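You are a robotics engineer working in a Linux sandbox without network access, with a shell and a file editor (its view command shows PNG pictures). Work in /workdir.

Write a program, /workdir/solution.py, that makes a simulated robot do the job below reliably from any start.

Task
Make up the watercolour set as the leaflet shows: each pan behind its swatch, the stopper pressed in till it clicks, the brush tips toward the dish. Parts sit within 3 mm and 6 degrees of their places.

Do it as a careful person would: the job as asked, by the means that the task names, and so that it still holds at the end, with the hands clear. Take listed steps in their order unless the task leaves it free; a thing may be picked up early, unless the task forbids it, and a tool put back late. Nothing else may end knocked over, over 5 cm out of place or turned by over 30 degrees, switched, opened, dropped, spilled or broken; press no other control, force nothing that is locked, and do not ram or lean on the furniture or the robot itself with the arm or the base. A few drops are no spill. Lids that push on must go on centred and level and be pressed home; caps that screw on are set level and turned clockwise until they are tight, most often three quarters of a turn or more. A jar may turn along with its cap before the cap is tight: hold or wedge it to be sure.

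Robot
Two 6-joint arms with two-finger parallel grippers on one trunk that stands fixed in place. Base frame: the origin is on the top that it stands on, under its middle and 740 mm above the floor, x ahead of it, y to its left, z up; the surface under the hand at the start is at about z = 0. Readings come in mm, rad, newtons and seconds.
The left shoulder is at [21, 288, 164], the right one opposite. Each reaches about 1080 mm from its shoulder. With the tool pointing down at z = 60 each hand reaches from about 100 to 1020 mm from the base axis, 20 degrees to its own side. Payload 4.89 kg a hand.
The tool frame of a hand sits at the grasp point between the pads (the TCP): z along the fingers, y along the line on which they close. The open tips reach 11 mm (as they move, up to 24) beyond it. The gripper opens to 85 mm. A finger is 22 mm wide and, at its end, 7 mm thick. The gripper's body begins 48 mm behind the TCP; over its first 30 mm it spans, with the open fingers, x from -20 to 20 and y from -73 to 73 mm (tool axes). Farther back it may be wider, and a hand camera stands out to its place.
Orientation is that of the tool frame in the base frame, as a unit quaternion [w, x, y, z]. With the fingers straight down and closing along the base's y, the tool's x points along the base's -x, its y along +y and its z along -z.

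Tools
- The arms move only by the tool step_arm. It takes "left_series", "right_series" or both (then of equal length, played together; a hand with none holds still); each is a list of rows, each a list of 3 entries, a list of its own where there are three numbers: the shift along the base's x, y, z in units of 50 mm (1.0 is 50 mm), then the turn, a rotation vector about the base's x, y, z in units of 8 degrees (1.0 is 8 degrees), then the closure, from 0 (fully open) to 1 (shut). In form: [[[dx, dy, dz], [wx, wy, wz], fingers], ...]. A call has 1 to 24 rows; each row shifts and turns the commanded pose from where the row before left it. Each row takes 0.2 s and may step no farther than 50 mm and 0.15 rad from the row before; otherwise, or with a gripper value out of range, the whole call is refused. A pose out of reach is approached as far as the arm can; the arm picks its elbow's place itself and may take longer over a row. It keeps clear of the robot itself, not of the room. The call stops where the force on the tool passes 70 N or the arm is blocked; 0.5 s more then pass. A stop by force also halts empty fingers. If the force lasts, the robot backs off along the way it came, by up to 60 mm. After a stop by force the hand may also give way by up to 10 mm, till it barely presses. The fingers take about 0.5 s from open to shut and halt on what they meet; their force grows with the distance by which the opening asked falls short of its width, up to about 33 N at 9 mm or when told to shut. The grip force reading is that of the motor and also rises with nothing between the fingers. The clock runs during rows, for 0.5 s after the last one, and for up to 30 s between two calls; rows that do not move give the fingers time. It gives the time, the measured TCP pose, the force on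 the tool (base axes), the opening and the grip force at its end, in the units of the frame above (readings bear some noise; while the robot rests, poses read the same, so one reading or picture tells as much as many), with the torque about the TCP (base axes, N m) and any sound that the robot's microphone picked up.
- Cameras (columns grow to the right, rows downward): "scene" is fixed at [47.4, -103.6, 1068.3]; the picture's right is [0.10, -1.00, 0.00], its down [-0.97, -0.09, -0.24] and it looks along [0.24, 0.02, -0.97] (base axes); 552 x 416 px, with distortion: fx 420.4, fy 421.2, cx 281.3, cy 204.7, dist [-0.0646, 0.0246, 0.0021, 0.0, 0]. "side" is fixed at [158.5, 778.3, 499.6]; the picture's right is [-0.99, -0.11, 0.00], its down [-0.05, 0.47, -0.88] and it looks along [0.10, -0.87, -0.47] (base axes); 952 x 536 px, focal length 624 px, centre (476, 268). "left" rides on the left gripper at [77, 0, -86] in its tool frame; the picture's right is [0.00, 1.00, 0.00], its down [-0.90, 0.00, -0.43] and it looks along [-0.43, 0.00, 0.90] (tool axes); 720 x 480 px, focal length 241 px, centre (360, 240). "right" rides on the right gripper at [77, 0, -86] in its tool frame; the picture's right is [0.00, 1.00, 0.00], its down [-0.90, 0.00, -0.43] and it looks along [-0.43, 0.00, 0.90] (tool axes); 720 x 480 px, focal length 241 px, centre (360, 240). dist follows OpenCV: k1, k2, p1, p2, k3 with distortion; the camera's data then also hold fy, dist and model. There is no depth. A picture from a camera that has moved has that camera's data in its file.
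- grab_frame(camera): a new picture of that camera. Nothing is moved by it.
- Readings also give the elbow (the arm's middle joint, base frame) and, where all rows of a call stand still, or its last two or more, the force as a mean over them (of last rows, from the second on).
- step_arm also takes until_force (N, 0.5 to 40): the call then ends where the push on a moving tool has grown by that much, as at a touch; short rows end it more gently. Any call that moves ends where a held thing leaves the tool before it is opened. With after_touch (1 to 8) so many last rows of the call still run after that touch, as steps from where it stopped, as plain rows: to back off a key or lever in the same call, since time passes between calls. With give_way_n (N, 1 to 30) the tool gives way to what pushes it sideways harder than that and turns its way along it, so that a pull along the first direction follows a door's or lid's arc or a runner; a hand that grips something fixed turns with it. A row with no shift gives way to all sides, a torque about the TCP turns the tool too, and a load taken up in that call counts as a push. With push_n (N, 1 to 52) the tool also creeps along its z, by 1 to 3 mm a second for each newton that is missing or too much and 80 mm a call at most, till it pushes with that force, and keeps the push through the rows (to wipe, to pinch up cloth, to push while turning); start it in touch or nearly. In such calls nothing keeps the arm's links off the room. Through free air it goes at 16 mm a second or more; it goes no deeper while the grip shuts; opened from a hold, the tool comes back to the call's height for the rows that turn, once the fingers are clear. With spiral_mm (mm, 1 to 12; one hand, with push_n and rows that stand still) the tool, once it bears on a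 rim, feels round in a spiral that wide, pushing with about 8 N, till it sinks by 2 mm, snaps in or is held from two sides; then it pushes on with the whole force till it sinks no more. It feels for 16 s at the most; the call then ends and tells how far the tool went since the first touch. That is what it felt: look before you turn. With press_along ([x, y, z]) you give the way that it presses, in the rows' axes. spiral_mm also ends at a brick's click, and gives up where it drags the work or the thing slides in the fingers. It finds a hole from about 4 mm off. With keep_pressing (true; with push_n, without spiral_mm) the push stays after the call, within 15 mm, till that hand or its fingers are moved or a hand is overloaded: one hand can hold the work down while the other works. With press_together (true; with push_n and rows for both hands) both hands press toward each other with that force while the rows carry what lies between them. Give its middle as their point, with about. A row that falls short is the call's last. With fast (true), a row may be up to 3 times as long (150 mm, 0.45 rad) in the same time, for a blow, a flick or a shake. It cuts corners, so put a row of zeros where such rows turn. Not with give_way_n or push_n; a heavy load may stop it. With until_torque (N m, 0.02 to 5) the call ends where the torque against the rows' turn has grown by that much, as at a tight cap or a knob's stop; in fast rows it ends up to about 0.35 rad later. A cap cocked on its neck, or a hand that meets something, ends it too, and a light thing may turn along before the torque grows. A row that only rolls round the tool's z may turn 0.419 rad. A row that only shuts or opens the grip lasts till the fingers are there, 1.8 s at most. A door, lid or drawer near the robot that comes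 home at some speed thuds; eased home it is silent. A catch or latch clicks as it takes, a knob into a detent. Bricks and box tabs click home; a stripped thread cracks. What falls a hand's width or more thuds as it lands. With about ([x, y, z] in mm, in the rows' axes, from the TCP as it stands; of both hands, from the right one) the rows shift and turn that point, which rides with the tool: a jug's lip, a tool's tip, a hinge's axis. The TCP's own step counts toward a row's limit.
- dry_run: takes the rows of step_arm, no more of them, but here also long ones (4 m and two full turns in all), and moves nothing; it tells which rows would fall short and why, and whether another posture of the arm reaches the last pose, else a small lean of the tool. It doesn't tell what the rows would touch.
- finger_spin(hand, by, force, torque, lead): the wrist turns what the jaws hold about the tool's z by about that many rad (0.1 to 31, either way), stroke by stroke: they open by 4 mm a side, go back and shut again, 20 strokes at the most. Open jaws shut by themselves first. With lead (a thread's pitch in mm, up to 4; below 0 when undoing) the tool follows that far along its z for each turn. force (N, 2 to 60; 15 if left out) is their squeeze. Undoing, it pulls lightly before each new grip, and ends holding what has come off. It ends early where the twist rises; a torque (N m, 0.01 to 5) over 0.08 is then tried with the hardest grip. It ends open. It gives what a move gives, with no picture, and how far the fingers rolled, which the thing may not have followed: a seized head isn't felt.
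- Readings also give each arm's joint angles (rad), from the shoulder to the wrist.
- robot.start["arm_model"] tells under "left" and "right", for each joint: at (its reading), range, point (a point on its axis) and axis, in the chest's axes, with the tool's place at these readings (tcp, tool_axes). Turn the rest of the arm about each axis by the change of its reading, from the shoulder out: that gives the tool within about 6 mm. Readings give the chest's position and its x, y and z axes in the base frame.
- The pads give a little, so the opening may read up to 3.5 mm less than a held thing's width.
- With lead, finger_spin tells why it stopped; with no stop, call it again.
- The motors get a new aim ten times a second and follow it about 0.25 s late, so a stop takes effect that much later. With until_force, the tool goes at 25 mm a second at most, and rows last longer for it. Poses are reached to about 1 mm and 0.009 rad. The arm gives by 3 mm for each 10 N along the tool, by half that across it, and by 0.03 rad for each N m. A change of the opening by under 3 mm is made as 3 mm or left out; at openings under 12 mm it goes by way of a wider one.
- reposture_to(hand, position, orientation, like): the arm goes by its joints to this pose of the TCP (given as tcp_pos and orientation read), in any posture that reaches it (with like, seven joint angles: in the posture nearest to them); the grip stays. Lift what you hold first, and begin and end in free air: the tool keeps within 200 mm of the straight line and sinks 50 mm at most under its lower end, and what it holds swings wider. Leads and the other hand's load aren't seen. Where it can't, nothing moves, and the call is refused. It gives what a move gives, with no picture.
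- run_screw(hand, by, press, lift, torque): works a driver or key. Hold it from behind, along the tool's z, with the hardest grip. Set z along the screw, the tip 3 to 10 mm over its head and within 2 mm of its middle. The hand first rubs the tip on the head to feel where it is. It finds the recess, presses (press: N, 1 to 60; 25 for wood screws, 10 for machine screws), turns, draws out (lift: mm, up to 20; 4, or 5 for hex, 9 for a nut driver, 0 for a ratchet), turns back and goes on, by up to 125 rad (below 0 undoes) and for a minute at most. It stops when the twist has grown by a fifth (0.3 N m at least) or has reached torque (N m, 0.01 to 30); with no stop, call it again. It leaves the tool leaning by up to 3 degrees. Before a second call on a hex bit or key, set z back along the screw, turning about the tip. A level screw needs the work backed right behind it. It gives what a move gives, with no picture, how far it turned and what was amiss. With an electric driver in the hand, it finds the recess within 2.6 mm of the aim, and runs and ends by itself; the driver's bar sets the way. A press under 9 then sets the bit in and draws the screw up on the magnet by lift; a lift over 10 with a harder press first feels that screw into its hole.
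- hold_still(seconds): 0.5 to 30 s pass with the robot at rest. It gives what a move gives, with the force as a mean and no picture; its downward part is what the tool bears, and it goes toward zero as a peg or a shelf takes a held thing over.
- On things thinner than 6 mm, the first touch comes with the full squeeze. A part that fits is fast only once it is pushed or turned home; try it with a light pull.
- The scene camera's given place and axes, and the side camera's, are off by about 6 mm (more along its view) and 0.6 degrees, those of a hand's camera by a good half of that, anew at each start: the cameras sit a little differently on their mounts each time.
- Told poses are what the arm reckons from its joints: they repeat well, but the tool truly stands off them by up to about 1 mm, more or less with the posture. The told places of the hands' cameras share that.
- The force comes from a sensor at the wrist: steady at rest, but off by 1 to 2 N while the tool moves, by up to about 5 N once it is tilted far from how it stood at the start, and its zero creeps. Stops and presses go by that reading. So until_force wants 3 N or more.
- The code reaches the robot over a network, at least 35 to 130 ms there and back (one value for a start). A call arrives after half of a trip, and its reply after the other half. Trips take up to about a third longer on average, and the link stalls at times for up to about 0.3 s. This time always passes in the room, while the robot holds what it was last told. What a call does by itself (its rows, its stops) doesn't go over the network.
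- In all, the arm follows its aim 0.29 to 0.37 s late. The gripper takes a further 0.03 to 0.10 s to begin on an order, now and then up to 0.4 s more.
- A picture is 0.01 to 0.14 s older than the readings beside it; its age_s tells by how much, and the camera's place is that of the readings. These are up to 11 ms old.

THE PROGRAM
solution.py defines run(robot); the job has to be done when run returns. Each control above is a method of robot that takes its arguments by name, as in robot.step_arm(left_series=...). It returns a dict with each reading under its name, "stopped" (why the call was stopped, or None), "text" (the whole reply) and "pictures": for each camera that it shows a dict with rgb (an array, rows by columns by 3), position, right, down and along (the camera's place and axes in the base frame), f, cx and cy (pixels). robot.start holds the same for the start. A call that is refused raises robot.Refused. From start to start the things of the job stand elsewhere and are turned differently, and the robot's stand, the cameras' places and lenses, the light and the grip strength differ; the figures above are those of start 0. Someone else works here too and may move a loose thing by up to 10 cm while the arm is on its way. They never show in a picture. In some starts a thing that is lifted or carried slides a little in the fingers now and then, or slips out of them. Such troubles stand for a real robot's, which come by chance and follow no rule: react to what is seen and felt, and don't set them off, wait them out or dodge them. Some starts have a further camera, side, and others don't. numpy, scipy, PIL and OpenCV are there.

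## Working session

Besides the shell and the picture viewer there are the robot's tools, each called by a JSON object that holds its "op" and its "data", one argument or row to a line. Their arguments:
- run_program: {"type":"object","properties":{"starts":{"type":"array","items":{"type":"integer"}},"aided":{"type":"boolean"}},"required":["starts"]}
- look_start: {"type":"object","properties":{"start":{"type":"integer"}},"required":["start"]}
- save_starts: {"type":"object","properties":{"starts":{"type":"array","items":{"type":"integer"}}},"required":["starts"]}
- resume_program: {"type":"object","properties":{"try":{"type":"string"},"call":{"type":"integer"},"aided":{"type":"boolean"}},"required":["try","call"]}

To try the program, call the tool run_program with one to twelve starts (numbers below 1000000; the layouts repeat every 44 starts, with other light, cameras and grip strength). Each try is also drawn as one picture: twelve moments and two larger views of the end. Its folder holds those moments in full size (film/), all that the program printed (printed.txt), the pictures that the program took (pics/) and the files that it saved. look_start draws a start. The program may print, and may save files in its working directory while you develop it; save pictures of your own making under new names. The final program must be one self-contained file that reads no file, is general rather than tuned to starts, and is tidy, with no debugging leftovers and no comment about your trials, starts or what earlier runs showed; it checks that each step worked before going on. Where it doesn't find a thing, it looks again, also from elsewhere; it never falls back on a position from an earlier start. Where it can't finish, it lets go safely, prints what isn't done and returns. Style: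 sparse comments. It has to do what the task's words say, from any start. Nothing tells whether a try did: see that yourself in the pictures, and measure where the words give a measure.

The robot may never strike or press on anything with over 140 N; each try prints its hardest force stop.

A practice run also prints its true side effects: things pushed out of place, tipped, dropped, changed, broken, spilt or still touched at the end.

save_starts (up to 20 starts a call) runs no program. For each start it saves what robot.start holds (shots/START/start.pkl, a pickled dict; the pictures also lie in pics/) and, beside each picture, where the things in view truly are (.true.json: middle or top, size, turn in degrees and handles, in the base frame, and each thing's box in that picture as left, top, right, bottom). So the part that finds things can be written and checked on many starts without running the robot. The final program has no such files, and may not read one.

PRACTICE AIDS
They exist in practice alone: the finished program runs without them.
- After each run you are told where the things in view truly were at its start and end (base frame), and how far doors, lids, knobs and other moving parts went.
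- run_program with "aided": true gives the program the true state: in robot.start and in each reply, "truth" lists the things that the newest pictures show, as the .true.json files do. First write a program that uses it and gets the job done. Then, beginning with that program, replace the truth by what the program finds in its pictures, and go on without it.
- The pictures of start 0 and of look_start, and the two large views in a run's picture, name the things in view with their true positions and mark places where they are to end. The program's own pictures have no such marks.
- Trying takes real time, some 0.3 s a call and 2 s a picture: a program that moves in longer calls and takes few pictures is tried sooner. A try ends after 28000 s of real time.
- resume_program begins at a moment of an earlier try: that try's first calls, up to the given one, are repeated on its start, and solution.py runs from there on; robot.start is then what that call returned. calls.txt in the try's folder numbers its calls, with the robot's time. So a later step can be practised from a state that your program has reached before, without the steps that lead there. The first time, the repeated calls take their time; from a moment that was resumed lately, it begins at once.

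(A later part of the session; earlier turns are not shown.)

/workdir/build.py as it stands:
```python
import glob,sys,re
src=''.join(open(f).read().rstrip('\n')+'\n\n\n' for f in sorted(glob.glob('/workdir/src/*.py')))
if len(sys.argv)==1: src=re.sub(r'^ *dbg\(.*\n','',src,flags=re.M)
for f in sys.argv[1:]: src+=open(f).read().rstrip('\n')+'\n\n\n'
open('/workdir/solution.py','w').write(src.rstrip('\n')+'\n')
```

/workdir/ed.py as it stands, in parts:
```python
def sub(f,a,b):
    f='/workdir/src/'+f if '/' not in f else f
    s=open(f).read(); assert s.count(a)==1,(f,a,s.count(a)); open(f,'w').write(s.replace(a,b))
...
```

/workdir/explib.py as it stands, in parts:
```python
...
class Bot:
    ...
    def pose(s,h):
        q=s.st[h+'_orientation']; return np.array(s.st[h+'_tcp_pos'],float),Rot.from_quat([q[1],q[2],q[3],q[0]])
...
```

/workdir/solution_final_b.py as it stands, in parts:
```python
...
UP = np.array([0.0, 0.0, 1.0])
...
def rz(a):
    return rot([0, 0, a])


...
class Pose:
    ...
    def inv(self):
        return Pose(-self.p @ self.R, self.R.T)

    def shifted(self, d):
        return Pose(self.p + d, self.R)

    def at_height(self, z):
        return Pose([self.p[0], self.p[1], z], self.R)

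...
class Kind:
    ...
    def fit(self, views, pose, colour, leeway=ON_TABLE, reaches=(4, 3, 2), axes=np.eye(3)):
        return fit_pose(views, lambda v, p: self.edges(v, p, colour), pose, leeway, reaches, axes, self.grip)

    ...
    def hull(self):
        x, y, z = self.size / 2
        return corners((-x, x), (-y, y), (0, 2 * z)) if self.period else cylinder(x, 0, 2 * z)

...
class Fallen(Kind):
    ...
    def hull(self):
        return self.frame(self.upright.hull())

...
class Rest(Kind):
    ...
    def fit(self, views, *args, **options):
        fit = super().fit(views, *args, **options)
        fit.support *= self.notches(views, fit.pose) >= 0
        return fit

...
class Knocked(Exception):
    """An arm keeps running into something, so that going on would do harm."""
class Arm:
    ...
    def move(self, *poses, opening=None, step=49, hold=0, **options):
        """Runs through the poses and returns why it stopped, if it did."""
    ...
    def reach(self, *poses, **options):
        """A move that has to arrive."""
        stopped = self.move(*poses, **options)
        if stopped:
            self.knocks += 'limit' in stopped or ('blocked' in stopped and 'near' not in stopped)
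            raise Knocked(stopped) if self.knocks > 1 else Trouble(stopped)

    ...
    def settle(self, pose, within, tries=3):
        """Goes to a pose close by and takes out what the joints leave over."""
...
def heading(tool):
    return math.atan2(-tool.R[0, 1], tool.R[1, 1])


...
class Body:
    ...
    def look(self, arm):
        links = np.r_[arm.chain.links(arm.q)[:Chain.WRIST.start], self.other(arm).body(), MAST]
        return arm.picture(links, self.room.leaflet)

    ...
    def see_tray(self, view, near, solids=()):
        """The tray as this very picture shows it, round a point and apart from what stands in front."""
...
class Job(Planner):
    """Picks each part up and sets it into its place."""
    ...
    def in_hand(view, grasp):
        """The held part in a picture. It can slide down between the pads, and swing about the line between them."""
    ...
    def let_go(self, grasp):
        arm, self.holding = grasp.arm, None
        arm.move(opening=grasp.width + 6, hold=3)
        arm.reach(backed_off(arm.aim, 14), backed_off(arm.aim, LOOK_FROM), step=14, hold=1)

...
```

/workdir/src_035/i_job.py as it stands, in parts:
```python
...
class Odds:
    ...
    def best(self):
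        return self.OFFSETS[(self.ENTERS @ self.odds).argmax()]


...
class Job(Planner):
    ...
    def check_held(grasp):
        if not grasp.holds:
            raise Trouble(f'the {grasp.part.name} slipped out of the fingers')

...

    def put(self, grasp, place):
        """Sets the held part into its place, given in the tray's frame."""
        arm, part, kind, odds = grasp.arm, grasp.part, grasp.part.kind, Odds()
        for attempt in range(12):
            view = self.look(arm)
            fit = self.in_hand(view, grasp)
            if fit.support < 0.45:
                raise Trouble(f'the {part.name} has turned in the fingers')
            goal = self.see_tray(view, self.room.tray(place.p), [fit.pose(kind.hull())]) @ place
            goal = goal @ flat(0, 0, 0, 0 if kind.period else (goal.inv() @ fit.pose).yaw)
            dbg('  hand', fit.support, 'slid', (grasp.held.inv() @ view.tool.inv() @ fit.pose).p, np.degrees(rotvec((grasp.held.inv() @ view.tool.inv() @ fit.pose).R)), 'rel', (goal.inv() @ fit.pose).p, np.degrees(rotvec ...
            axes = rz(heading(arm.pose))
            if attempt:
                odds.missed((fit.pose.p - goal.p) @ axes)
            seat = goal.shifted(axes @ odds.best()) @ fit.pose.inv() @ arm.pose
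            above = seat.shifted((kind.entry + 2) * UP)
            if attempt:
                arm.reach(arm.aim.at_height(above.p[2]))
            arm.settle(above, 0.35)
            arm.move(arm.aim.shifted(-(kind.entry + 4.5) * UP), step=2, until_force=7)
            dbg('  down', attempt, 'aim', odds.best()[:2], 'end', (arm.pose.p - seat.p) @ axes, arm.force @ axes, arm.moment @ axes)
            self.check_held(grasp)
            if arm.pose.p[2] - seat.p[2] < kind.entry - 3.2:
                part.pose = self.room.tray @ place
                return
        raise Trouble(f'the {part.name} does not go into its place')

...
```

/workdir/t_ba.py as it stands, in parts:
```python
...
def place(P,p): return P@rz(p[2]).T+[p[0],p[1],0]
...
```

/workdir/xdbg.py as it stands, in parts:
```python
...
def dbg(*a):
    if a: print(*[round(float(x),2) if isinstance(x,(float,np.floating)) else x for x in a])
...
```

View /workdir/v/a.png

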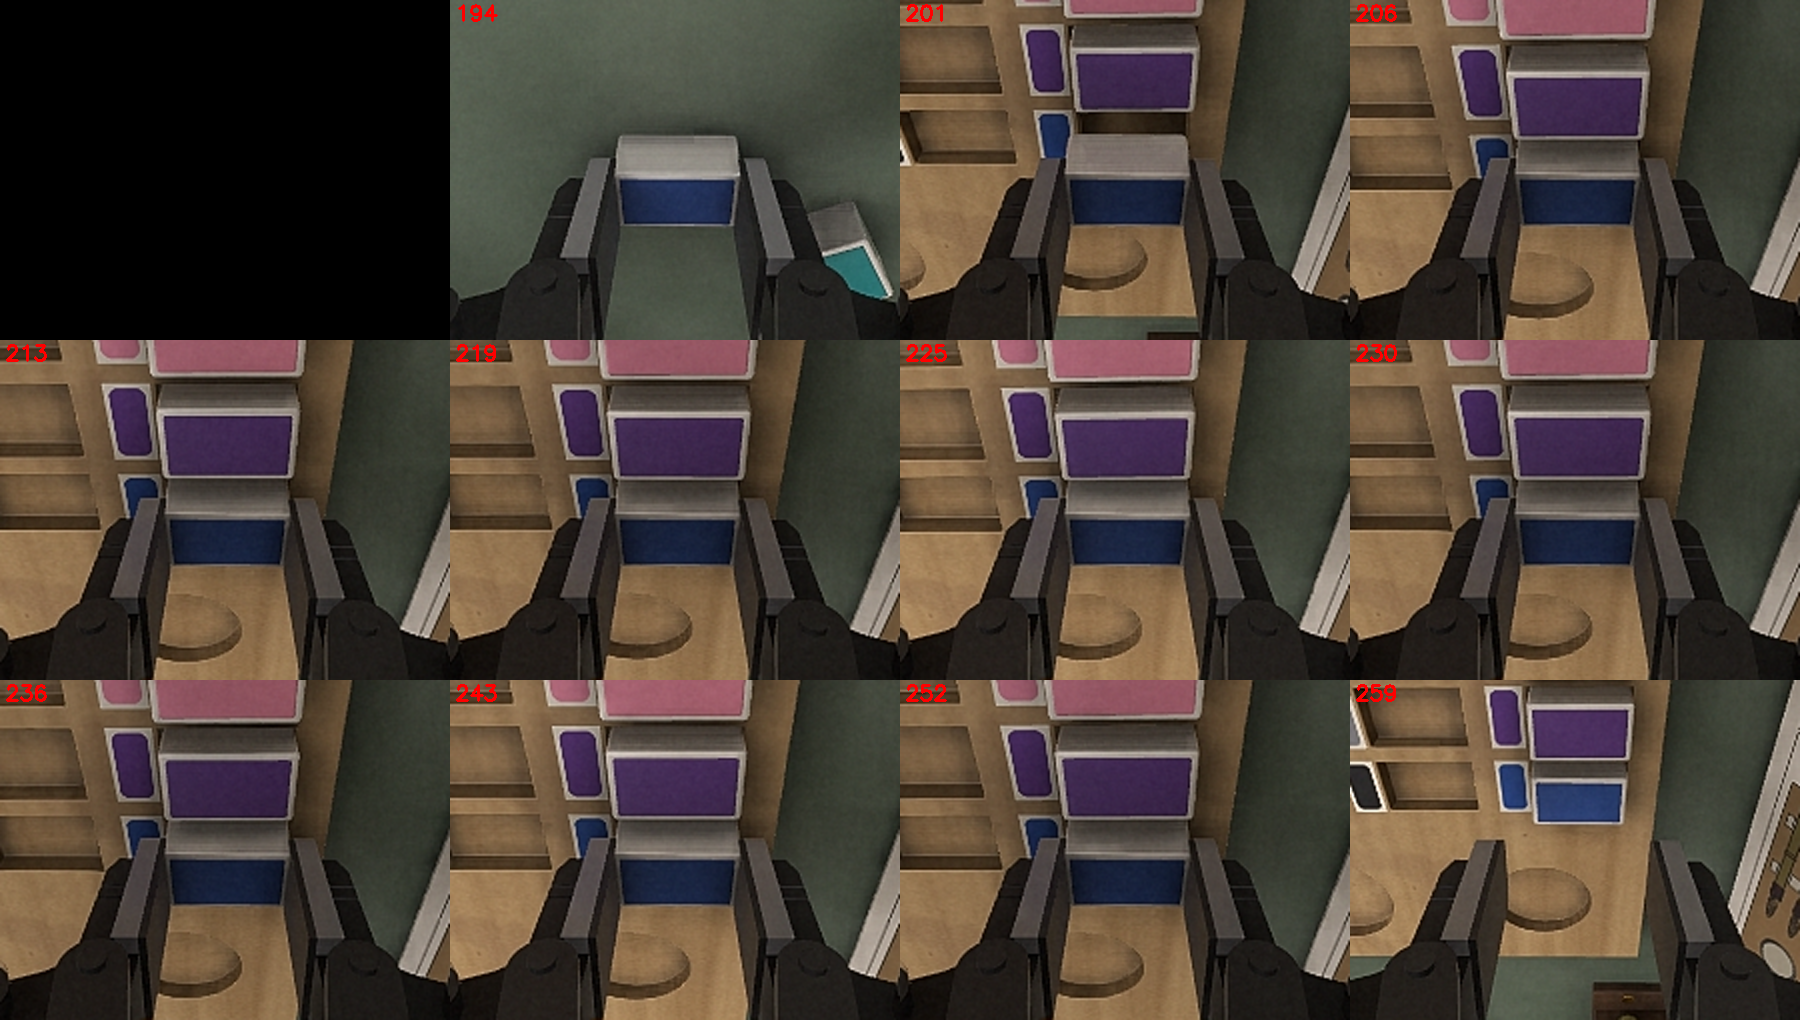

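{"op": "run_program", "data": {
  "starts": [20052]
}}

```text
start 20052: the program ran to its end; ended at 620 s after 529 calls; force stops 0; side effects: none; picture: runs/037_start20052/film.png
truly, at the start (base frame, mm): yellow paint pan middle [224.0, 106.0, 8.0], turned -85.0 degrees; orange paint pan middle [342.0, 215.0, 8.0], turned -116.0 degrees; red paint pan middle [448.0, 320.0, 8.0], turned -103.0 degrees; pink paint pan middle [294.0, 283.0, 8.0], turned -73.0 degrees; purple paint pan middle [435.0, 215.0, 8.0], turned -78.0 degrees; blue paint pan middle [297.0, 397.0, 8.0], turned -116.0 degrees; teal paint pan middle [327.0, 345.0, 8.0], turned -178.0 degrees; green paint pan middle [429.0, 263.0, 8.0], turned -74.0 degrees; beige paint pan middle [186.0, 264.0, 8.0], turned -88.0 degrees; brown paint pan middle [381.0, 418.0, 8.0], turned -89.0 degrees; grey paint pan middle [257.0, 225.0, 8.0], turned -105.0 degrees; black paint pan middle [362.0, 285.0, 8.0], turned -110.0 degrees; mixing dish middle [330.0, -177.0, 9.0], turned -91.0 degrees; water pot middle [193.0, 161.0, 21.0], turned -42.0 degrees; brush rest middle [220.0, -26.0, 12.0], turned 42.0 degrees; small cane brush middle [443.0, -202.0, 24.0], turned -90.0 degrees
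truly, at the end (base frame, mm): yellow paint pan middle [419.0, 158.0, 20.0], turned -90.0 degrees; orange paint pan middle [419.0, 132.0, 20.0], turned -91.0 degrees; red paint pan middle [419.0, 104.0, 20.0], turned -91.0 degrees; pink paint pan middle [419.0, 78.0, 20.0], turned -90.0 degrees; purple paint pan middle [419.0, 51.0, 20.0], turned -91.0 degrees; blue paint pan middle [419.0, 24.0, 20.0], turned -91.0 degrees; teal paint pan middle [367.0, 159.0, 20.0], turned -90.0 degrees; green paint pan middle [367.0, 132.0, 20.0], turned 91.0 degrees; beige paint pan middle [367.0, 105.0, 20.0], turned -89.0 degrees; brown paint pan middle [367.0, 77.0, 20.0], turned -90.0 degrees; grey paint pan middle [367.0, 51.0, 20.0], turned -91.0 degrees; black paint pan middle [367.0, 24.0, 20.0], turned 90.0 degrees; mixing dish middle [315.0, -36.0, 22.0], turned 149.0 degrees; water pot middle [403.0, -37.0, 33.0], turned -33.0 degrees; brush rest middle [302.0, 77.0, 24.0], turned -90.0 degrees; small cane brush middle [317.0, 86.0, 36.0], turned -90.0 degrees
                                                                                                                                                                                                                                                                                                                                                                                                                                                                                                                                                                                                                                                                                                                                                                                                                                                                                                                                                                                                                                                                                                                                                                                                                                                                                                                                                                        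                                                                                                                                                                                                                                                                                                                                                                                                                                                                                                                                                                                                                                                                                                                                                                                                                                                                                                                                                                                                                                                                                                                                                                                                                       
end
```

```bash
cd /workdir && python build.py && cmp solution.py solution_final_b.py && grep -A12 "plan blue pan" runs/037_start20052/printed.txt | cut -c1-200; python - <<'E'
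import re,glob,collections,numpy as np
np.set_printoptions(suppress=True,precision=2,linewidth=200)
A=lambda s:np.array(s.split(),float)
rec=[]
for d in sum([glob.glob(f'runs/{r}_start*') for r in ('019','020','021','023','025','032','033','037')],[]):
    cur=None
    for l in open(d+'/printed.txt'):
        l=re.sub(r'\[[vs]\d+\] ','',l).strip()
        if m:=re.match(r"plan (.*?) \('(\w+)', (-?\d+), (-?\d+)\)",l): cur=dict(d=d,name=m[1],lean=int(m[4]),turn=int(m[3]),downs=[],rels=[]); rec.append(cur)
        elif m:=re.match(r'hand .* rel \[(.*?)\] \[(.*?)\]',l): cur['rels'].append((A(m[1]),A(m[2])))
        elif m:=re.match(r'down (\d+) aim \[(.*?)\] end \[(.*?)\] \[(.*?)\]',l): cur['downs'].append((A(m[2]),A(m[3]),A(m[4])))
by=collections.defaultdict(list)
for r in rec:
    if r['downs']: by[r['name'].split()[-1],r['lean']].append(len(r['downs']))
for k in sorted(by): print(k,len(by[k]),np.bincount(by[k])[1:])
E
```

```text
[s5] plan blue pan ('left', 180, 12) 0 44.0 175.2 True
[v32] pre blue pan 1.0 50 [-0.51 -0.4   0.  ]
grip 30.9 [ 0.2  0.  -0.1] at [ 0.36  0.04 -0.52]
[v33] held 1.0 [ 1.64  0.16 31.46] bias [ 0.    0.   -0.04] [-0.   -0.06 -0.01]
[v34]   tray 0.99 332 [ 0.11 -0.32  0.54] -0.05
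  hand 1.0 slid [-0.01 -0.    0.06] [-0.    0.07 -0.04] rel [ 0.98  1.41 16.72] [0.21 0.01 0.08]
  down 0 aim [0. 0.] end [0.52 0.04 4.71] [-0.51  0.39  0.3 ] [-0.06 -0.05 -0.01]
[v35]   tray 0.96 296 [0.14 0.02 0.07] 0.01
  hand 1.0 slid [-0.    0.    0.05] [-0.    0.06 -0.03] rel [-0.61  0.2   4.69] [ 0.24 -0.04  0.08]
  down 1 aim [-0.5  0. ] end [0.43 0.12 0.49] [0.3 0.2 1.3] [-0.06  0.07 -0.01]
[v36]   tray 1.0 390 [-0.13  0.32  0.28] 0.01
seated blue pan 1.0 50 [-0.01  0.2   0.  ] -0.73
[s6] plan teal pan ('left', 0, 0) 0 44.0 205.7 True
('brush', 0) 120 [120]
('dish', -12) 13 [13]
('dish', 0) 40 [40]
('dish', 12) 7 [7]
('pan', -48) 2 [2]
('pan', -36) 2 [1 1]
('pan', -24) 4 [3 1]
('pan', -12) 105 [91 12  1  1]
('pan', 0) 597 [481  77  22   7   1   3   1   0   0   3   0   2]
('pan', 12) 20 [15  2  2  0  0  0  0  0  0  0  0  1]
('pan', 22) 3 [3]
('pot', -24) 1 [1]
('pot', -12) 10 [10]
('pot', 0) 43 [43]
('pot', 12) 6 [6]
('pot', 22) 1 [1]
('rest', -24) 3 [1 2]
('rest', -12) 24 [20  4]
('rest', 0) 81 [65 11  4  0  0  1]
('rest', 12) 12 [9 2 1]
('stopper', -12) 11 [11]
('stopper', 0) 47 [46  0  0  0  0  0  0  0  0  1]
('stopper', 12) 2 [2]
```

```bash
cd /workdir && cat > u62.py <<'E'
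import re,glob,sys,collections,numpy as np
np.set_printoptions(suppress=True,precision=1,linewidth=200,floatmode='fixed',sign=' ')
A=lambda s:np.array(s.split(),float)
def load(runs):
    rec=[]
    for d in sum([sorted(glob.glob(f'runs/{r}_start*')) for r in runs],[]):
        cur=None
        for l in open(d+'/printed.txt'):
            l=re.sub(r'\[[vs]\d+\] ','',l).strip()
            if m:=re.match(r"plan (.*?) \('(\w+)', (-?\d+), (-?\d+)\)",l): cur=dict(d=d,name=m[1],hand=m[2],lean=int(m[4]),turn=int(m[3]),downs=[],rels=[],trays=[],seat=None); rec.append(cur)
            elif cur is None: continue
            elif m:=re.match(r'hand .* slid \[(.*?)\] .* rel \[(.*?)\] \[(.*?)\]',l): cur['rels'].append((A(m[2]),A(m[3]),A(m[1])))
            elif m:=re.match(r'tray [\d.]+ \d+ \[(.*?)\]',l): cur['trays'].append(A(m[1]))
            elif m:=re.match(r'down (\d+) aim \[(.*?)\] end \[(.*?)\] \[(.*?)\]',l): cur['downs'].append((A(m[2]),A(m[3]),A(m[4])))
    return rec
if __name__=='__main__':
    for r in load(sys.argv[2:]):
        if len(r['downs'])>=int(sys.argv[1]):
            print(r['d'][5:],r['name'],r['hand'],r['turn'],r['lean'],'rot',r['rels'][1][1],'slid',r['rels'][-1][2],'tray moved',np.sum(r['trays'][1:len(r['downs'])],0))
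            print('   aim x',np.array([d[0][0] for d in r['downs']]),'y',np.array([d[0][1] for d in r['downs']]))
            print('   rel x',np.array([d[0][0] for d in r['rels'][1:]]),'y',np.array([d[0][1] for d in r['rels'][1:]]))
            print('   end z',np.array([d[1][2] for d in r['downs']]),'fz',np.array([d[2][2] for d in r['downs']]))
E
python u62.py 6 019 020 021 023 025 032 033
```

```text
019_start59 orange pan left 180 0 rot [-0.2 -0.3 -0.1] slid [-0.0  0.1 -1.2] tray moved [-1.4 -0.6 10.4]
   aim x [ 0.0  0.0  0.2  0.2  0.5  0.2  0.5  0.0  0.0 -0.5] y [ 0.0  0.0  0.0 -0.2 -0.2 -0.5 -0.5 -1.0 -1.0 -1.2]
   rel x [-0.5 -0.5  0.1 -0.5  0.3 -0.3  0.9 -0.5  0.1] y [ 0.4  0.1  0.3 -0.1  0.7  0.1 -0.1 -0.1 -0.7]
   end z [ 3.7  3.6  4.9  3.8  4.9  4.1  5.3  3.5  5.0 -0.8] fz [-0.4 -0.1  0.6 -0.1  0.6  0.9  0.6 -0.2  0.5  1.6]
019_start59 pink pan left 0 0 rot [ 0.2  0.3  0.2] slid [ 0.0  0.0 -0.0] tray moved [ 0.2  0.0  5.8]
   aim x [ 0.0 -0.2 -0.2 -0.5 -0.8 -0.5  1.2] y [ 0.0  0.0  0.2 -0.2  0.0 -0.8  0.2]
   rel x [ 0.4  0.0  0.0  0.2 -0.9 -0.0] y [ 0.0 -0.1  0.5 -0.4  0.1 -1.0]
   end z [ 3.7  4.3  4.5  4.1  5.2  4.4  0.1] fz [ 0.1  1.4  0.9  0.9  0.9  0.7  1.5]
019_start59 teal pan left 0 0 rot [ 0.2  0.1 -0.3] slid [ 0.0 -0.1  0.1] tray moved [-1.0 -1.6 11.9]
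   aim x [ 0.0 -0.2 -0.2 -0.5 -1.0 -1.0 -0.2 -0.2 -0.2 -0.2 -1.0  0.2] y [ 0.0  0.2 -0.2 -0.2  0.0  0.2  0.8  0.8  0.8  0.8  0.0 -1.2]
   rel x [ 0.1  0.3  0.3 -0.1 -0.2 -1.5  0.5  0.3  0.8  0.1 -1.3] y [-0.0  0.3  0.3 -0.1 -0.5  0.5  0.1  0.3  0.2  0.4  0.3]
   end z [ 4.2  3.7  4.1  4.6  4.5  5.5  3.6  3.8  4.1  4.1  5.4  5.0] fz [ 0.9 -0.4 -0.7  0.5  0.8  0.9 -0.4 -0.5 -0.2  0.6  1.1  0.6]
019_start59 green pan left 0 0 rot [ 0.1 -0.1 -0.1] slid [ 0.0 -0.0 -0.0] tray moved [ 0.3 -0.5  4.9]
   aim x [ 0.0 -0.2 -0.2 -0.5 -1.0  1.0] y [ 0.0  0.2  0.2 -0.2  0.2  0.2]
   rel x [ 0.3  0.2  0.0 -0.4 -0.1] y [ 0.0 -0.4  0.7 -0.2 -0.3]
   end z [ 3.7  3.7  4.1  4.5  4.5 -0.1] fz [ 0.2  0.1  1.5  0.7  1.1  1.4]
019_start59 beige pan right 180 12 rot [ 0.1 -0.3  0.3] slid [ 0.0  0.1  0.4] tray moved [ 0.2  0.3 -1.6]
   aim x [ 0.0 -0.2  0.0 -0.5  0.0 -0.8 -0.8 -0.8 -1.0  0.0 -0.8  1.0] y [ 0.0  0.0 -0.2  0.0  0.8  0.5  0.0  0.5  0.0 -1.5  1.0 -0.5]
   rel x [ 0.6 -0.2  0.2 -0.3  0.4 -1.6  0.1  0.3 -1.2  0.3 -1.1] y [ 0.3  0.3 -0.3 -0.2  0.7  1.3 -0.4  0.5 -0.2 -1.6  1.0]
   end z [ 5.6  6.4  5.7  5.9  5.9  6.6  5.8  5.9  6.5  6.4  6.9  0.7] fz [-0.5 -0.5 -0.5 -0.1 -0.0  0.6 -0.1 -0.3 -0.3  0.7  0.4  0.5]
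019_start60 pink pan left 180 0 rot [ 0.1 -0.1 -0.1] slid [-0.0  0.0  0.1] tray moved [-0.1 -0.3  3.5]
   aim x [ 0.0 -0.2 -0.2 -0.5  0.5 -0.8  1.2  0.8  0.2 -0.5 -0.5  1.2] y [ 0.0  0.2 -0.5  0.0  0.0  0.5 -0.2  0.5  1.2  0.8  0.8  0.5]
   rel x [ 0.0 -0.0  0.0 -1.2  0.2 -0.7  1.0  0.4  0.3 -0.5 -0.6] y [-0.1  0.5 -0.7 -0.6 -0.1  0.0 -0.7  0.1  1.6 -0.5  0.7]
   end z [ 4.7  4.9  4.9  6.0  4.6  5.5  4.8  4.2  6.0  5.7  5.5 -0.1] fz [ 1.6  1.1  0.6  1.4  0.9  0.6  0.9 -0.2  1.3  0.8  0.8  1.1]
020_start65 orange pan left 180 0 rot [ 0.0  0.1  0.1] slid [-0.0  0.1 -2.2] tray moved [-0.2  1.2 14.5]
   aim x [ 0.0 -0.5 -1.0 -1.0  1.2  1.2  1.2  1.5  1.2  1.5] y [ 0.0  0.0  0.0  0.0  0.0  0.2  0.2  0.2  0.5  0.2]
   rel x [-0.2  0.1  0.3  1.1 -1.4 -0.2 -0.5 -1.0 -0.6] y [ 0.2 -0.6  0.4 -0.2  0.9  0.0 -0.0  0.5 -0.2]
   end z [ 4.1  4.5  4.8  5.4  4.7  3.5  4.4  4.3  4.2 -0.6] fz [ 0.0  1.1  0.4  1.0  1.2 -1.2 -0.4  0.7  1.1  5.6]
032_start9020 beige pan left 180 0 rot [ 0.3 -0.1 -0.2] slid [-0.0  0.1  0.0] tray moved [ 0.1  1.9  1.5]
   aim x [ 0.0  0.2  0.5 -1.2  1.2  1.2  0.5  1.2  1.2  1.2] y [ 0.0  0.0  0.2  0.0  0.0  0.0  0.2  0.0 -0.2 -0.2]
   rel x [ 0.1  0.0 -0.1  0.8 -0.1 -1.8  0.1 -1.4 -0.1] y [ 0.4  0.2  0.0  0.1  0.3 -0.4  0.2 -0.8  0.4]
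   end z [ 3.9  4.3  4.4  4.9  4.3  5.4  4.3  5.5  3.8 -0.2] fz [-0.3  1.4 -0.2  1.2  0.0  1.1 -0.2  0.3  0.2  1.5]
033_start9023 blue pan right 0 0 rot [ 0.1  0.2 -0.0] slid [ 0.0  0.1 -0.2] tray moved [-0.0  0.1  0.9]
   aim x [ 0.0 -0.5  0.0 -0.5 -1.2  1.5] y [ 0.0  0.0 -0.2 -0.2 -0.2  0.2]
   rel x [ 0.2 -0.9  0.7  0.1 -0.9] y [ 0.3  0.2 -0.2 -0.6 -0.5]
   end z [ 3.6  4.9  3.7  3.9  4.6 -1.1] fz [ 1.0  1.1 -0.3  0.6  0.6  0.8]
033_start9024 stopper right 330 0 rot [ 0.5  0.2  0.0] slid [-0.4  0.3 -1.1] tray moved [ 0.2 -0.2  1.5]
   aim x [ 0.0  0.0  0.5  0.5  0.8  1.2  0.8  1.0 -0.5 -0.2] y [ 0.0  0.0  0.0 -0.2 -0.2  0.0 -0.8 -0.8 -1.0 -1.0]
   rel x [-0.9 -0.2  0.3  0.4 -0.0  1.2  0.2  0.8 -1.1] y [ 0.8  0.3  0.5  0.1 -0.1 -0.3 -0.2 -0.7  0.2]
   end z [ 7.2  7.1  7.7  7.6  7.3  8.0  7.9  7.7  6.0  3.8] fz [ 2.1  1.1  1.3  1.5  1.1  1.1  1.8  1.7  0.5  0.8]
033_start9026 right rest left 90 0 rot [ 0.5  0.3  0.0] slid [-0.0 -0.0 -0.0] tray moved [-0.1  0.0  1.7]
   aim x [ 0.0  0.2  0.8 -1.0 -1.0  1.2] y [ 0.0  0.0  0.0 -0.2 -0.2  0.2]
   rel x [-0.4  0.0 -0.1 -0.0  0.2] y [-0.5  0.1  0.6 -0.2 -0.9]
   end z [ 5.5  4.3  4.8  3.8  5.6  0.2] fz [ 3.1  0.1 -0.3 -0.4  1.1  1.7]
033_start9030 green pan left 180 0 rot [ 0.3 -0.1  0.2] slid [ 0.0  0.1 -0.1] tray moved [ 0.1 -0.2  0.5]
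   aim x [ 0.0 -0.5  0.8 -0.8 -1.2  1.2] y [ 0.0 -0.2  0.0  0.2  0.2  0.2]
   rel x [-0.0  0.5 -0.5 -0.0  1.4] y [-0.0  0.7  0.6 -0.3  0.5]
   end z [ 4.1  4.7  4.1  4.2  5.3 -0.4] fz [ 0.4  0.9 -0.1 -0.3  0.7  1.2]
```

```bash
cd /workdir && cat > xput.py <<'E'
_put=Job.put
def _put2(self,grasp,place):
    arm,part,kind=grasp.arm,grasp.part,grasp.part.kind
    if part.name not in ('yellow pan','blue pan'): return _put(self,grasp,place)
    rng=np.random.default_rng(len(part.name)); t0=self.room.tray
    for trial in range(30):
        view=self.look(arm); fit=self.in_hand(view,grasp)
        before=self.room.tray.p.copy()
        goal=self.see_tray(view,self.room.tray(place.p),[fit.pose(kind.hull())])@place
        axes=rz(heading(arm.pose))
        print('XT',(self.room.tray.p-before)@axes,(grasp.held.inv()@view.tool.inv()@fit.pose).p)
        o=np.r_[rng.uniform(-1.6,1.6),rng.uniform(-1.1,1.1),0]
        seat=goal.shifted(axes@o)@fit.pose.inv()@arm.pose
        arm.settle(seat.shifted((kind.entry+2)*UP),0.35)
        out=[(arm.pose.p-seat.p)@axes+o]
        for force in (7,7,14):
            arm.move(arm.aim.at_height(seat.p[2]-2.5),step=2,until_force=force)
            out.append((arm.pose.p-seat.p)@axes+o); f=arm.force@axes
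            if out[-1][2]<kind.entry-3.2: break
        print('XP',part.name[0],len(out)-1,*out,'f',f)
        arm.reach(arm.pose.at_height(seat.p[2]+8),arm.pose.at_height(seat.p[2]+16),step=4,hold=1)
    print('XE tray total',self.room.tray.p-t0.p)
    _put(self,grasp,place)
    if part.name=='blue pan': self.let_go(grasp); raise Knocked('experiment over')
Job.put=_put2
def _attend(self,part,_a=Job.attend):
    if part.name in ('yellow pan','blue pan'): _a(self,part)
Job.attend=_attend
E
python build.py xdbg.py xput.py
```

```text
(no output)
```

{"op": "run_program", "data": {
  "starts": [20052,59]
}}

```text
start 20052: the program ran to its end; ended at 549 s after 473 calls; force stops 0; side effects: none; picture: runs/038_start20052/film.png
truly, at the start (base frame, mm): yellow paint pan middle [224.0, 106.0, 8.0], turned -85.0 degrees; orange paint pan middle [342.0, 215.0, 8.0], turned -116.0 degrees; red paint pan middle [448.0, 320.0, 8.0], turned -103.0 degrees; pink paint pan middle [294.0, 283.0, 8.0], turned -73.0 degrees; purple paint pan middle [435.0, 215.0, 8.0], turned -78.0 degrees; blue paint pan middle [297.0, 397.0, 8.0], turned -116.0 degrees; teal paint pan middle [327.0, 345.0, 8.0], turned -178.0 degrees; green paint pan middle [429.0, 263.0, 8.0], turned -74.0 degrees; beige paint pan middle [186.0, 264.0, 8.0], turned -88.0 degrees; brown paint pan middle [381.0, 418.0, 8.0], turned -89.0 degrees; grey paint pan middle [257.0, 225.0, 8.0], turned -105.0 degrees; black paint pan middle [362.0, 285.0, 8.0], turned -110.0 degrees; mixing dish middle [330.0, -177.0, 9.0], turned -91.0 degrees; water pot middle [193.0, 161.0, 21.0], turned -42.0 degrees; brush rest middle [220.0, -26.0, 12.0], turned 42.0 degrees; small cane brush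 middle [443.0, -202.0, 24.0], turned -90.0 degrees
truly, at the end (base frame, mm): yellow paint pan middle [415.0, 156.0, 20.0], turned -91.0 degrees; orange paint pan middle [384.0, 238.0, 8.0], turned -107.0 degrees; red paint pan middle [448.0, 320.0, 8.0], turned -103.0 degrees; pink paint pan middle [294.0, 283.0, 8.0], turned -73.0 degrees; purple paint pan middle [435.0, 215.0, 8.0], turned -78.0 degrees; blue paint pan middle [414.0, 21.0, 20.0], turned 89.0 degrees; teal paint pan middle [327.0, 345.0, 8.0], turned -178.0 degrees; green paint pan middle [429.0, 263.0, 8.0], turned -74.0 degrees; beige paint pan middle [186.0, 264.0, 8.0], turned -88.0 degrees; brown paint pan middle [381.0, 418.0, 8.0], turned -89.0 degrees; grey paint pan middle [257.0, 225.0, 8.0], turned -105.0 degrees; black paint pan middle [362.0, 285.0, 8.0], turned -110.0 degrees; mixing dish middle [330.0, -177.0, 9.0], turned -91.0 degrees; water pot middle [193.0, 161.0, 21.0], turned -42.0 degrees; brush rest middle [220.0, -26.0, 12.0], turned 42.0 degrees; small cane brush middle [443.0, -202.0, 24.0], turned -90.0 degrees
                                                                                                                                                                                                                                                                                                                                                                                                                                                                                                                                                                                                                                                                                                                                                                                                                                                                                                                                                                                                                                                                                                                                                                                                                                                                                                                 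                                                                                                                                                                                                                                                                                                                                                                                                                                                                                                                                                                                                                                                                                                                                                                                                                                                                                                                                                                                                                                                                                                                                                                                                                                                                              
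end

start 59: the program ran to its end; ended at 617 s after 505 calls; force stops 1, the hardest at 70 N; side effects: none; picture: runs/038_start59/film.png
truly, at the start (base frame, mm): yellow paint pan middle [167.0, 92.0, 8.0], turned -59.0 degrees; orange paint pan middle [178.0, 167.0, 8.0], turned -89.0 degrees; red paint pan middle [371.0, 333.0, 8.0], turned -97.0 degrees; pink paint pan middle [348.0, 432.0, 8.0], turned -103.0 degrees; purple paint pan middle [306.0, 225.0, 8.0], turned -108.0 degrees; blue paint pan middle [207.0, 394.0, 8.0], turned -86.0 degrees; teal paint pan middle [310.0, 345.0, 8.0], turned -7.0 degrees; green paint pan middle [362.0, 241.0, 8.0], turned -146.0 degrees; beige paint pan middle [204.0, 289.0, 8.0], turned -128.0 degrees; brown paint pan middle [414.0, 379.0, 8.0], turned 103.0 degrees; grey paint pan middle [110.0, 135.0, 8.0], turned 82.0 degrees; black paint pan middle [264.0, 286.0, 8.0], turned -89.0 degrees; mixing dish middle [111.0, -159.0, 9.0], turned -119.0 degrees; water pot middle [559.0, -169.0, 21.0], turned -126.0 degrees; brush rest middle [242.0, -174.0, 12.0], turned -144.0 degrees; small cane brush middle [393.0, -202.0, 24.0], turned -90.0 degrees
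truly, at the end (base frame, mm): yellow paint pan middle [367.0, 158.0, 20.0], turned 91.0 degrees; orange paint pan middle [178.0, 167.0, 8.0], turned -89.0 degrees; red paint pan middle [371.0, 333.0, 8.0], turned -97.0 degrees; pink paint pan middle [348.0, 432.0, 8.0], turned -103.0 degrees; purple paint pan middle [306.0, 225.0, 8.0], turned -108.0 degrees; blue paint pan middle [371.0, 23.0, 20.0], turned 92.0 degrees; teal paint pan middle [310.0, 345.0, 8.0], turned -7.0 degrees; green paint pan middle [362.0, 241.0, 8.0], turned -146.0 degrees; beige paint pan middle [204.0, 289.0, 8.0], turned -128.0 degrees; brown paint pan middle [414.0, 379.0, 8.0], turned 103.0 degrees; grey paint pan middle [110.0, 135.0, 8.0], turned 82.0 degrees; black paint pan middle [264.0, 286.0, 8.0], turned -89.0 degrees; mixing dish middle [111.0, -159.0, 9.0], turned -119.0 degrees; water pot middle [559.0, -169.0, 21.0], turned -126.0 degrees; brush rest middle [242.0, -174.0, 12.0], turned -144.0 degrees; small cane brush middle [393.0, -202.0, 24.0], turned -90.0 degrees
                                                                                                                                                                                                                                                                                                                                                                                                                                                                                                                                                                                                                                                                                                                                                                                                                                                                                                                                                                                                                                                                                                                                                                                                                                                                                                                                                                   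                                                                                                                                                                                                                                                                                                                                                                                                                                                                                                                                                                                                                                                                                                                                                                                                                                                                                                                                                                                                                                                                                                                                                                                                                            
end
```

```bash
cd /workdir && python build.py && cat > u63.py <<'E'
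import re,glob,sys,numpy as np
A=lambda s:np.array(s.split(),float)
for d in sorted(glob.glob(f'runs/{sys.argv[1]}_start*')):
    rows=[]
    for l in open(d+'/printed.txt'):
        l=re.sub(r'\[[vs]\d+\] ','',l).strip()
        if l.startswith('XP'): v=[A(x) for x in re.findall(r'\[(.*?)\]',l)]; rows.append([l[3],v[:-1],v[-1],None,None])
        elif l.startswith('XT') and rows and rows[-1][3] is None: v=[A(x) for x in re.findall(r'\[(.*?)\]',l)]; rows[-1][3:]=v
        elif l.startswith(('XE','STOP','plan')): print(l[:170])
    for k in 'yb':
        R=[r for r in rows if r[0]==k]
        print(d[5:],k,'in at push 1/2/3/never',[sum(len(r[1])==n+1 and r[1][-1][2]<2.8 for r in R) for n in (1,2,3)],sum(r[1][-1][2]>=2.8 for r in R))
        print('   first ok:',' '.join(f'{r[1][0][0]:.1f},{r[1][0][1]:.1f}' for r in sorted(R,key=lambda r:r[1][0][0]) if len(r[1])==2))
        for r in sorted(R,key=lambda r:r[1][1][2]):
            if len(r[1])>2: print('   %4.1f %4.1f z'%tuple(r[1][0][:2]),' '.join('%4.1f'%p[2] for p in r[1][1:]),'tray','' if r[3] is None else '%.1f %.1f'%tuple(r[3][:2]))
E
python u63.py 038
```

```text
plan yellow pan ('right', 0, 0) 0 44.0 43.0 True
XE tray total [-1.98 -5.06  0.  ]
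plan blue pan ('right', 0, 0) 0 44.0 291.2 True
XE tray total [-1.69  3.38  0.  ]
038_start20052 y in at push 1/2/3/never [np.int64(15), np.int64(4), np.int64(6)] 5
   first ok: -0.9,0.5 -0.8,1.2 -0.6,0.6 -0.5,0.8 -0.4,-0.6 -0.3,0.9 -0.3,1.1 -0.2,0.3 -0.1,0.0 -0.1,0.6 0.1,0.3 0.1,0.0 0.2,-0.6 0.2,0.3 0.5,-0.7
   -0.3 -0.8 z  4.1 -0.6 tray 0.2 -0.5
   -1.3  0.3 z  4.3 -0.2 tray -1.2 0.5
   -1.2 -0.8 z  4.8  4.5 -0.3 tray -1.0 -0.0
   -1.0 -0.4 z  4.8  4.8 -0.2 tray -0.8 -0.2
    0.8  0.8 z  4.8 -0.1 tray 0.1 0.2
    1.5 -1.0 z  4.8 -0.2 tray 0.0 -0.3
    0.1 -0.9 z  4.9  4.5 -0.2 tray 0.2 0.1
    1.3  0.6 z  5.1  5.1  4.3 tray 0.8 0.0
   -0.3 -1.1 z  5.1  4.9 -0.4 tray -0.2 -0.6
    0.7  0.9 z  5.2  5.0 -0.5 tray 0.0 0.4
   -1.1 -0.7 z  5.2  5.1 -0.1 tray -0.4 -0.2
    1.5  0.5 z  5.3  5.2  4.9 tray 0.2 0.2
    1.2  0.0 z  5.3  5.2  4.3 tray 0.5 -0.2
    1.6  0.3 z  5.7  5.7  5.7 tray 0.1 0.2
    1.7  1.0 z  5.8  5.6  5.0 tray -0.1 -0.0
038_start20052 b in at push 1/2/3/never [np.int64(11), np.int64(5), np.int64(7)] 7
   first ok: -0.3,-0.8 0.1,0.4 0.1,0.2 0.1,0.2 0.2,-0.9 0.3,-0.2 0.5,-0.6 0.6,-0.7 0.6,0.1 1.4,0.2 1.5,-0.4
   -0.3  0.3 z  4.3  0.0 tray -0.2 0.0
   -0.0 -0.3 z  4.4  3.9 -0.7 tray -0.4 -0.2
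    1.0 -1.4 z  4.4 -0.4 tray 0.3 -0.4
    0.3  0.4 z  4.5 -0.1 tray -0.2 0.2
   -1.0 -0.0 z  4.5 -0.1 tray -0.2 0.3
   -0.7  0.4 z  4.5  4.1 -0.6 tray -0.8 0.1
    1.4 -0.7 z  4.7  4.5 -0.5 tray 0.8 -0.9
   -0.2 -1.1 z  4.7  4.5 -0.6 tray -0.1 0.1
   -1.1  0.6 z  4.9  4.9 -0.1 tray -0.4 -0.0
   -0.9 -0.6 z  5.0  4.9 -0.4 tray -0.9 0.0
    1.4  0.8 z  5.0 -0.3 tray 0.5 -0.0
   -0.8 -0.7 z  5.1  5.0  4.7 tray -0.4 -0.2
   -0.4  0.1 z  5.1  5.0  4.9 tray 0.2 0.1
   -0.8  0.8 z  5.1  5.1  4.9 tray -0.2 -0.3
   -1.2 -0.1 z  5.2  4.9 -0.2 tray -0.9 0.2
   -0.9 -0.5 z  5.3  5.0  4.3 tray -0.8 -0.1
   -1.4  0.8 z  5.4  5.4  4.5 tray -0.9 0.2
   -1.3  1.6 z  5.5  5.5  5.5 tray -0.3 -0.3
   -1.5 -0.5 z  6.0  6.0  6.0 tray -0.0 -0.3
plan yellow pan ('left', 180, 0) 0 44.0 25.3 True
STOP 166.2 [367.4 158.5  42.2] stopped in row 4 (left hand): the force on the tool passed its limit at 70 N (the readings are from after the stop); the commanded pose is 
XE tray total [-3.3  -0.51  0.  ]
plan blue pan ('right', 90, 12) 0 33.0 66.0 True
XE tray total [3.17 0.87 0.  ]
038_start59 y in at push 1/2/3/never [np.int64(7), np.int64(7), np.int64(9)] 7
   first ok: -0.4,-0.1 -0.2,-0.1 -0.1,1.0 -0.1,0.3 0.2,-0.5 0.2,0.6 0.3,-0.0
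    0.9 -0.2 z  3.7  0.3 tray 0.3 0.3
    0.3  0.3 z  3.8 -0.6 tray -0.4 -0.1
   -0.7  0.0 z  4.1  0.6 tray -0.0 0.3
   -0.2 -0.6 z  4.2 -0.7 tray 0.1 -0.0
    0.9  0.8 z  4.2  4.0  0.3 tray 0.9 0.2
   -0.3 -0.3 z  4.3  3.7  0.8 tray 0.1 -0.2
   -0.7  0.1 z  4.3  0.5 tray -0.7 0.5
    1.2  0.8 z  4.3 -0.6 tray 0.3 0.8
   -1.4  0.2 z  4.3  3.7  0.3 tray -0.3 0.2
    0.7  0.5 z  4.3  0.8 tray 0.4 -0.1
   -1.0  0.5 z  4.4  4.3  0.2 tray -0.7 0.2
   -0.8 -0.9 z  4.5  4.4  4.0 tray -0.1 0.1
    0.7 -0.4 z  4.5  3.7  0.6 tray 1.2 -0.2
    0.6  0.8 z  4.6  4.5 -0.6 tray 1.0 0.3
    0.6 -0.8 z  4.6  4.5  0.6 tray 0.2 -0.7
   -1.4  1.0 z  4.6  4.5  0.5 tray -1.1 0.8
   -1.4  0.9 z  4.7  4.5 -0.6 tray -1.5 0.6
   -0.2 -1.3 z  4.9  4.7  4.6 tray 0.3 0.1
   -1.1 -1.4 z  5.2  5.1  4.9 tray -0.2 -0.3
    1.1 -0.7 z  5.3  5.3  5.3 tray 0.2 0.1
    1.8  0.6 z  5.4  5.5  5.4 tray 0.1 -0.1
    1.6 -0.6 z  5.4  5.4  5.3 tray -0.1 -0.0
   -1.0 -0.9 z  7.4  7.3  7.1 tray -0.2 0.0
038_start59 b in at push 1/2/3/never [np.int64(9), np.int64(7), np.int64(6)] 8
   first ok: -1.6,-0.3 -1.4,-0.0 -1.4,-0.2 -1.1,0.1 -1.0,0.3 -0.5,-0.2 -0.4,-0.1 0.1,-0.8 0.7,0.8
   -0.3 -0.4 z  4.4  0.6 tray 0.7 -0.0
   -0.1 -0.2 z  4.6  1.2 tray 0.2 0.1
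   -0.3 -0.7 z  4.7  0.9 tray 0.0 -0.0
    0.0  0.3 z  4.9  4.7  1.1 tray 0.2 0.2
    0.1 -0.1 z  5.0  0.6 tray 0.2 -0.3
    0.2 -0.9 z  5.0  4.4  0.8 tray 1.0 -0.2
   -0.8 -0.4 z  5.2  0.8 tray -0.1 0.2
   -0.7  0.7 z  5.2  0.4 tray -0.1 0.4
    0.4 -0.5 z  5.4  4.6  1.1 tray 1.2 -0.1
    0.3 -1.3 z  5.5  5.2  0.8 tray 
   -0.4 -0.8 z  5.6  4.7  0.9 tray 0.5 -0.6
   -0.7  0.6 z  5.6  1.1 tray -0.4 0.1
    0.1  0.6 z  5.7  5.7  5.6 tray -0.1 -0.1
    1.3 -0.9 z  5.8  5.8  5.7 tray -0.3 0.0
    1.8 -1.1 z  5.9  5.9  5.8 tray 0.0 -0.1
   -1.4  0.7 z  5.9  5.2  0.7 tray 0.1 0.3
    1.2 -0.5 z  6.1  6.1  5.8 tray 0.2 -0.1
    1.6  0.2 z  6.1  6.0  5.8 tray 0.3 0.1
    1.3 -0.1 z  6.2  6.2  5.8 tray -0.2 -0.3
    1.2 -0.3 z  6.4  6.4  5.8 tray -0.0 0.0
   -0.5  1.2 z  6.6  6.3  4.8 tray 0.2 0.3
```

```bash
cd /workdir && grep -B5 -A7 "^STOP" runs/038_start59/printed.txt | cut -c1-250; awk '$2>160 && $2<172' runs/038_start59/calls.txt
```

```text
[v22]   tray 1.0 403 [-0.2   0.94  0.98] 0.22
XT [0.94 0.21 0.  ] [0.01 0.03 0.23]
XP y 3 [-1.37  0.18  7.84] [-0.47 -0.01  4.34] [-0.57  0.29  3.74] [-0.57  0.19  0.34] f [0.88 1.81 6.9 ]
[v23]   tray 1.0 405 [-0.24 -0.27  0.92] 0.02
XT [-0.27  0.23  0.  ] [0.01 0.02 0.23]
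STOP 166.2 [367.4 158.5  42.2] stopped in row 4 (left hand): the force on the tool passed its limit at 70 N (the readings are from after the stop); the commanded pose is now the measured one
XP y 3 [-1.43  1.01  7.61] [-0.93  0.52  4.61] [-0.83  0.52  4.51] [-1.43  0.41  0.51] f [-0.59 -0.61  1.4 ]
[v24]   tray 1.0 405 [-0.77 -1.12  1.18] -0.07
XT [-1.12  0.77  0.  ] [0.01 0.02 0.22]
XP y 3 [-1.03  0.46  8.17] [-0.43  0.36  4.37] [-0.63  0.26  4.27] [-1.13  0.26  0.17] f [3.  0.9 8.9]
[v25]   tray 1.0 404 [-0.18 -0.64  1.11] -0.06
XT [-0.65  0.18  0.  ] [0.01 0.02 0.23]
XP y 1 [-0.06  1.01  7.92] [-0.16  0.51  0.62] f [ 0.2 -0.3  1.7]
125 160.8 s step_arm
126 161.7 s step_arm
127 163.3 s step_arm
128 164.6 s step_arm
129 166.2 s step_arm
130 168.0 s step_arm
131 168.0 s grab_frame
132 169.1 s step_arm
133 170.0 s step_arm
134 171.0 s step_arm
```

```bash
cd /workdir && python - <<'E'
from ed import sub
sub('src/i_job.py',"""            arm.move(arm.aim.shifted(-(kind.entry + 4.5) * UP), step=2, until_force=7)
            dbg('  down', attempt, 'aim', odds.best()[:2], 'end', (arm.pose.p - seat.p) @ axes, arm.force @ axes, arm.moment @ axes)
            self.check_held(grasp)
            if arm.pose.p[2] - seat.p[2] < kind.entry - 3.2:
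                part.pose = self.room.tray @ place
                return
""","""            if self.ease_in(grasp, seat):
                dbg('  down', attempt, 'aim', odds.best()[:2], 'end', (arm.pose.p - seat.p) @ axes, arm.force @ axes, arm.moment @ axes)
                part.pose = self.room.tray @ place
                return
            dbg('  down', attempt, 'aim', odds.best()[:2], 'end', (arm.pose.p - seat.p) @ axes, arm.force @ axes, arm.moment @ axes)
""")
sub('src/i_job.py',"""    def put(self, grasp, place):
""","""    def ease_in(self, grasp, seat):
        \"\"\"Whether a few light pushes get the held part in; one that catches on an edge slides on with each.\"\"\"
        arm, entry = grasp.arm, grasp.part.kind.entry
        floor = arm.aim.p[2] - entry - 4.5
        for _ in range(3):
            arm.move(arm.aim.at_height(floor), step=2, until_force=7)
            dbg('zres', _, arm.pose.p[2] - seat.p[2])
            self.check_held(grasp)
            if arm.pose.p[2] - seat.p[2] < entry - 3.2:
                return True
        return False

    def put(self, grasp, place):
""")
E
python build.py xdbg.py && python -c "import solution" && sed -n '/def ease_in/,/does not go into/p' src/i_job.py | cut -c1-125
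```

```text
    def ease_in(self, grasp, seat):
        """Whether a few light pushes get the held part in; one that catches on an edge slides on with each."""
        arm, entry = grasp.arm, grasp.part.kind.entry
        floor = arm.aim.p[2] - entry - 4.5
        for _ in range(3):
            arm.move(arm.aim.at_height(floor), step=2, until_force=7)
            dbg('zres', _, arm.pose.p[2] - seat.p[2])
            self.check_held(grasp)
            if arm.pose.p[2] - seat.p[2] < entry - 3.2:
                return True
        return False

    def put(self, grasp, place):
        """Sets the held part into its place, given in the tray's frame."""
        arm, part, kind, odds = grasp.arm, grasp.part, grasp.part.kind, Odds()
        for attempt in range(12):
            view = self.look(arm)
            fit = self.in_hand(view, grasp)
            if fit.support < 0.45:
                raise Trouble(f'the {part.name} has turned in the fingers')
            goal = self.see_tray(view, self.room.tray(place.p), [fit.pose(kind.hull())]) @ place
            goal = goal @ flat(0, 0, 0, 0 if kind.period else (goal.inv() @ fit.pose).yaw)
            dbg('  hand', fit.support, 'slid', (grasp.held.inv() @ view.tool.inv() @ fit.pose).p, np.degrees(rotvec((grasp.he
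            axes = rz(heading(arm.pose))
            if attempt:
                odds.missed((fit.pose.p - goal.p) @ axes)
            seat = goal.shifted(axes @ odds.best()) @ fit.pose.inv() @ arm.pose
            above = seat.shifted((kind.entry + 2) * UP)
            if attempt:
                arm.reach(arm.aim.at_height(above.p[2]))
            arm.settle(above, 0.35)
            if self.ease_in(grasp, seat):
                dbg('  down', attempt, 'aim', odds.best()[:2], 'end', (arm.pose.p - seat.p) @ axes, arm.force @ axes, arm.mom
                part.pose = self.room.tray @ place
                return
            dbg('  down', attempt, 'aim', odds.best()[:2], 'end', (arm.pose.p - seat.p) @ axes, arm.force @ axes, arm.moment 
        raise Trouble(f'the {part.name} does not go into its place')
```

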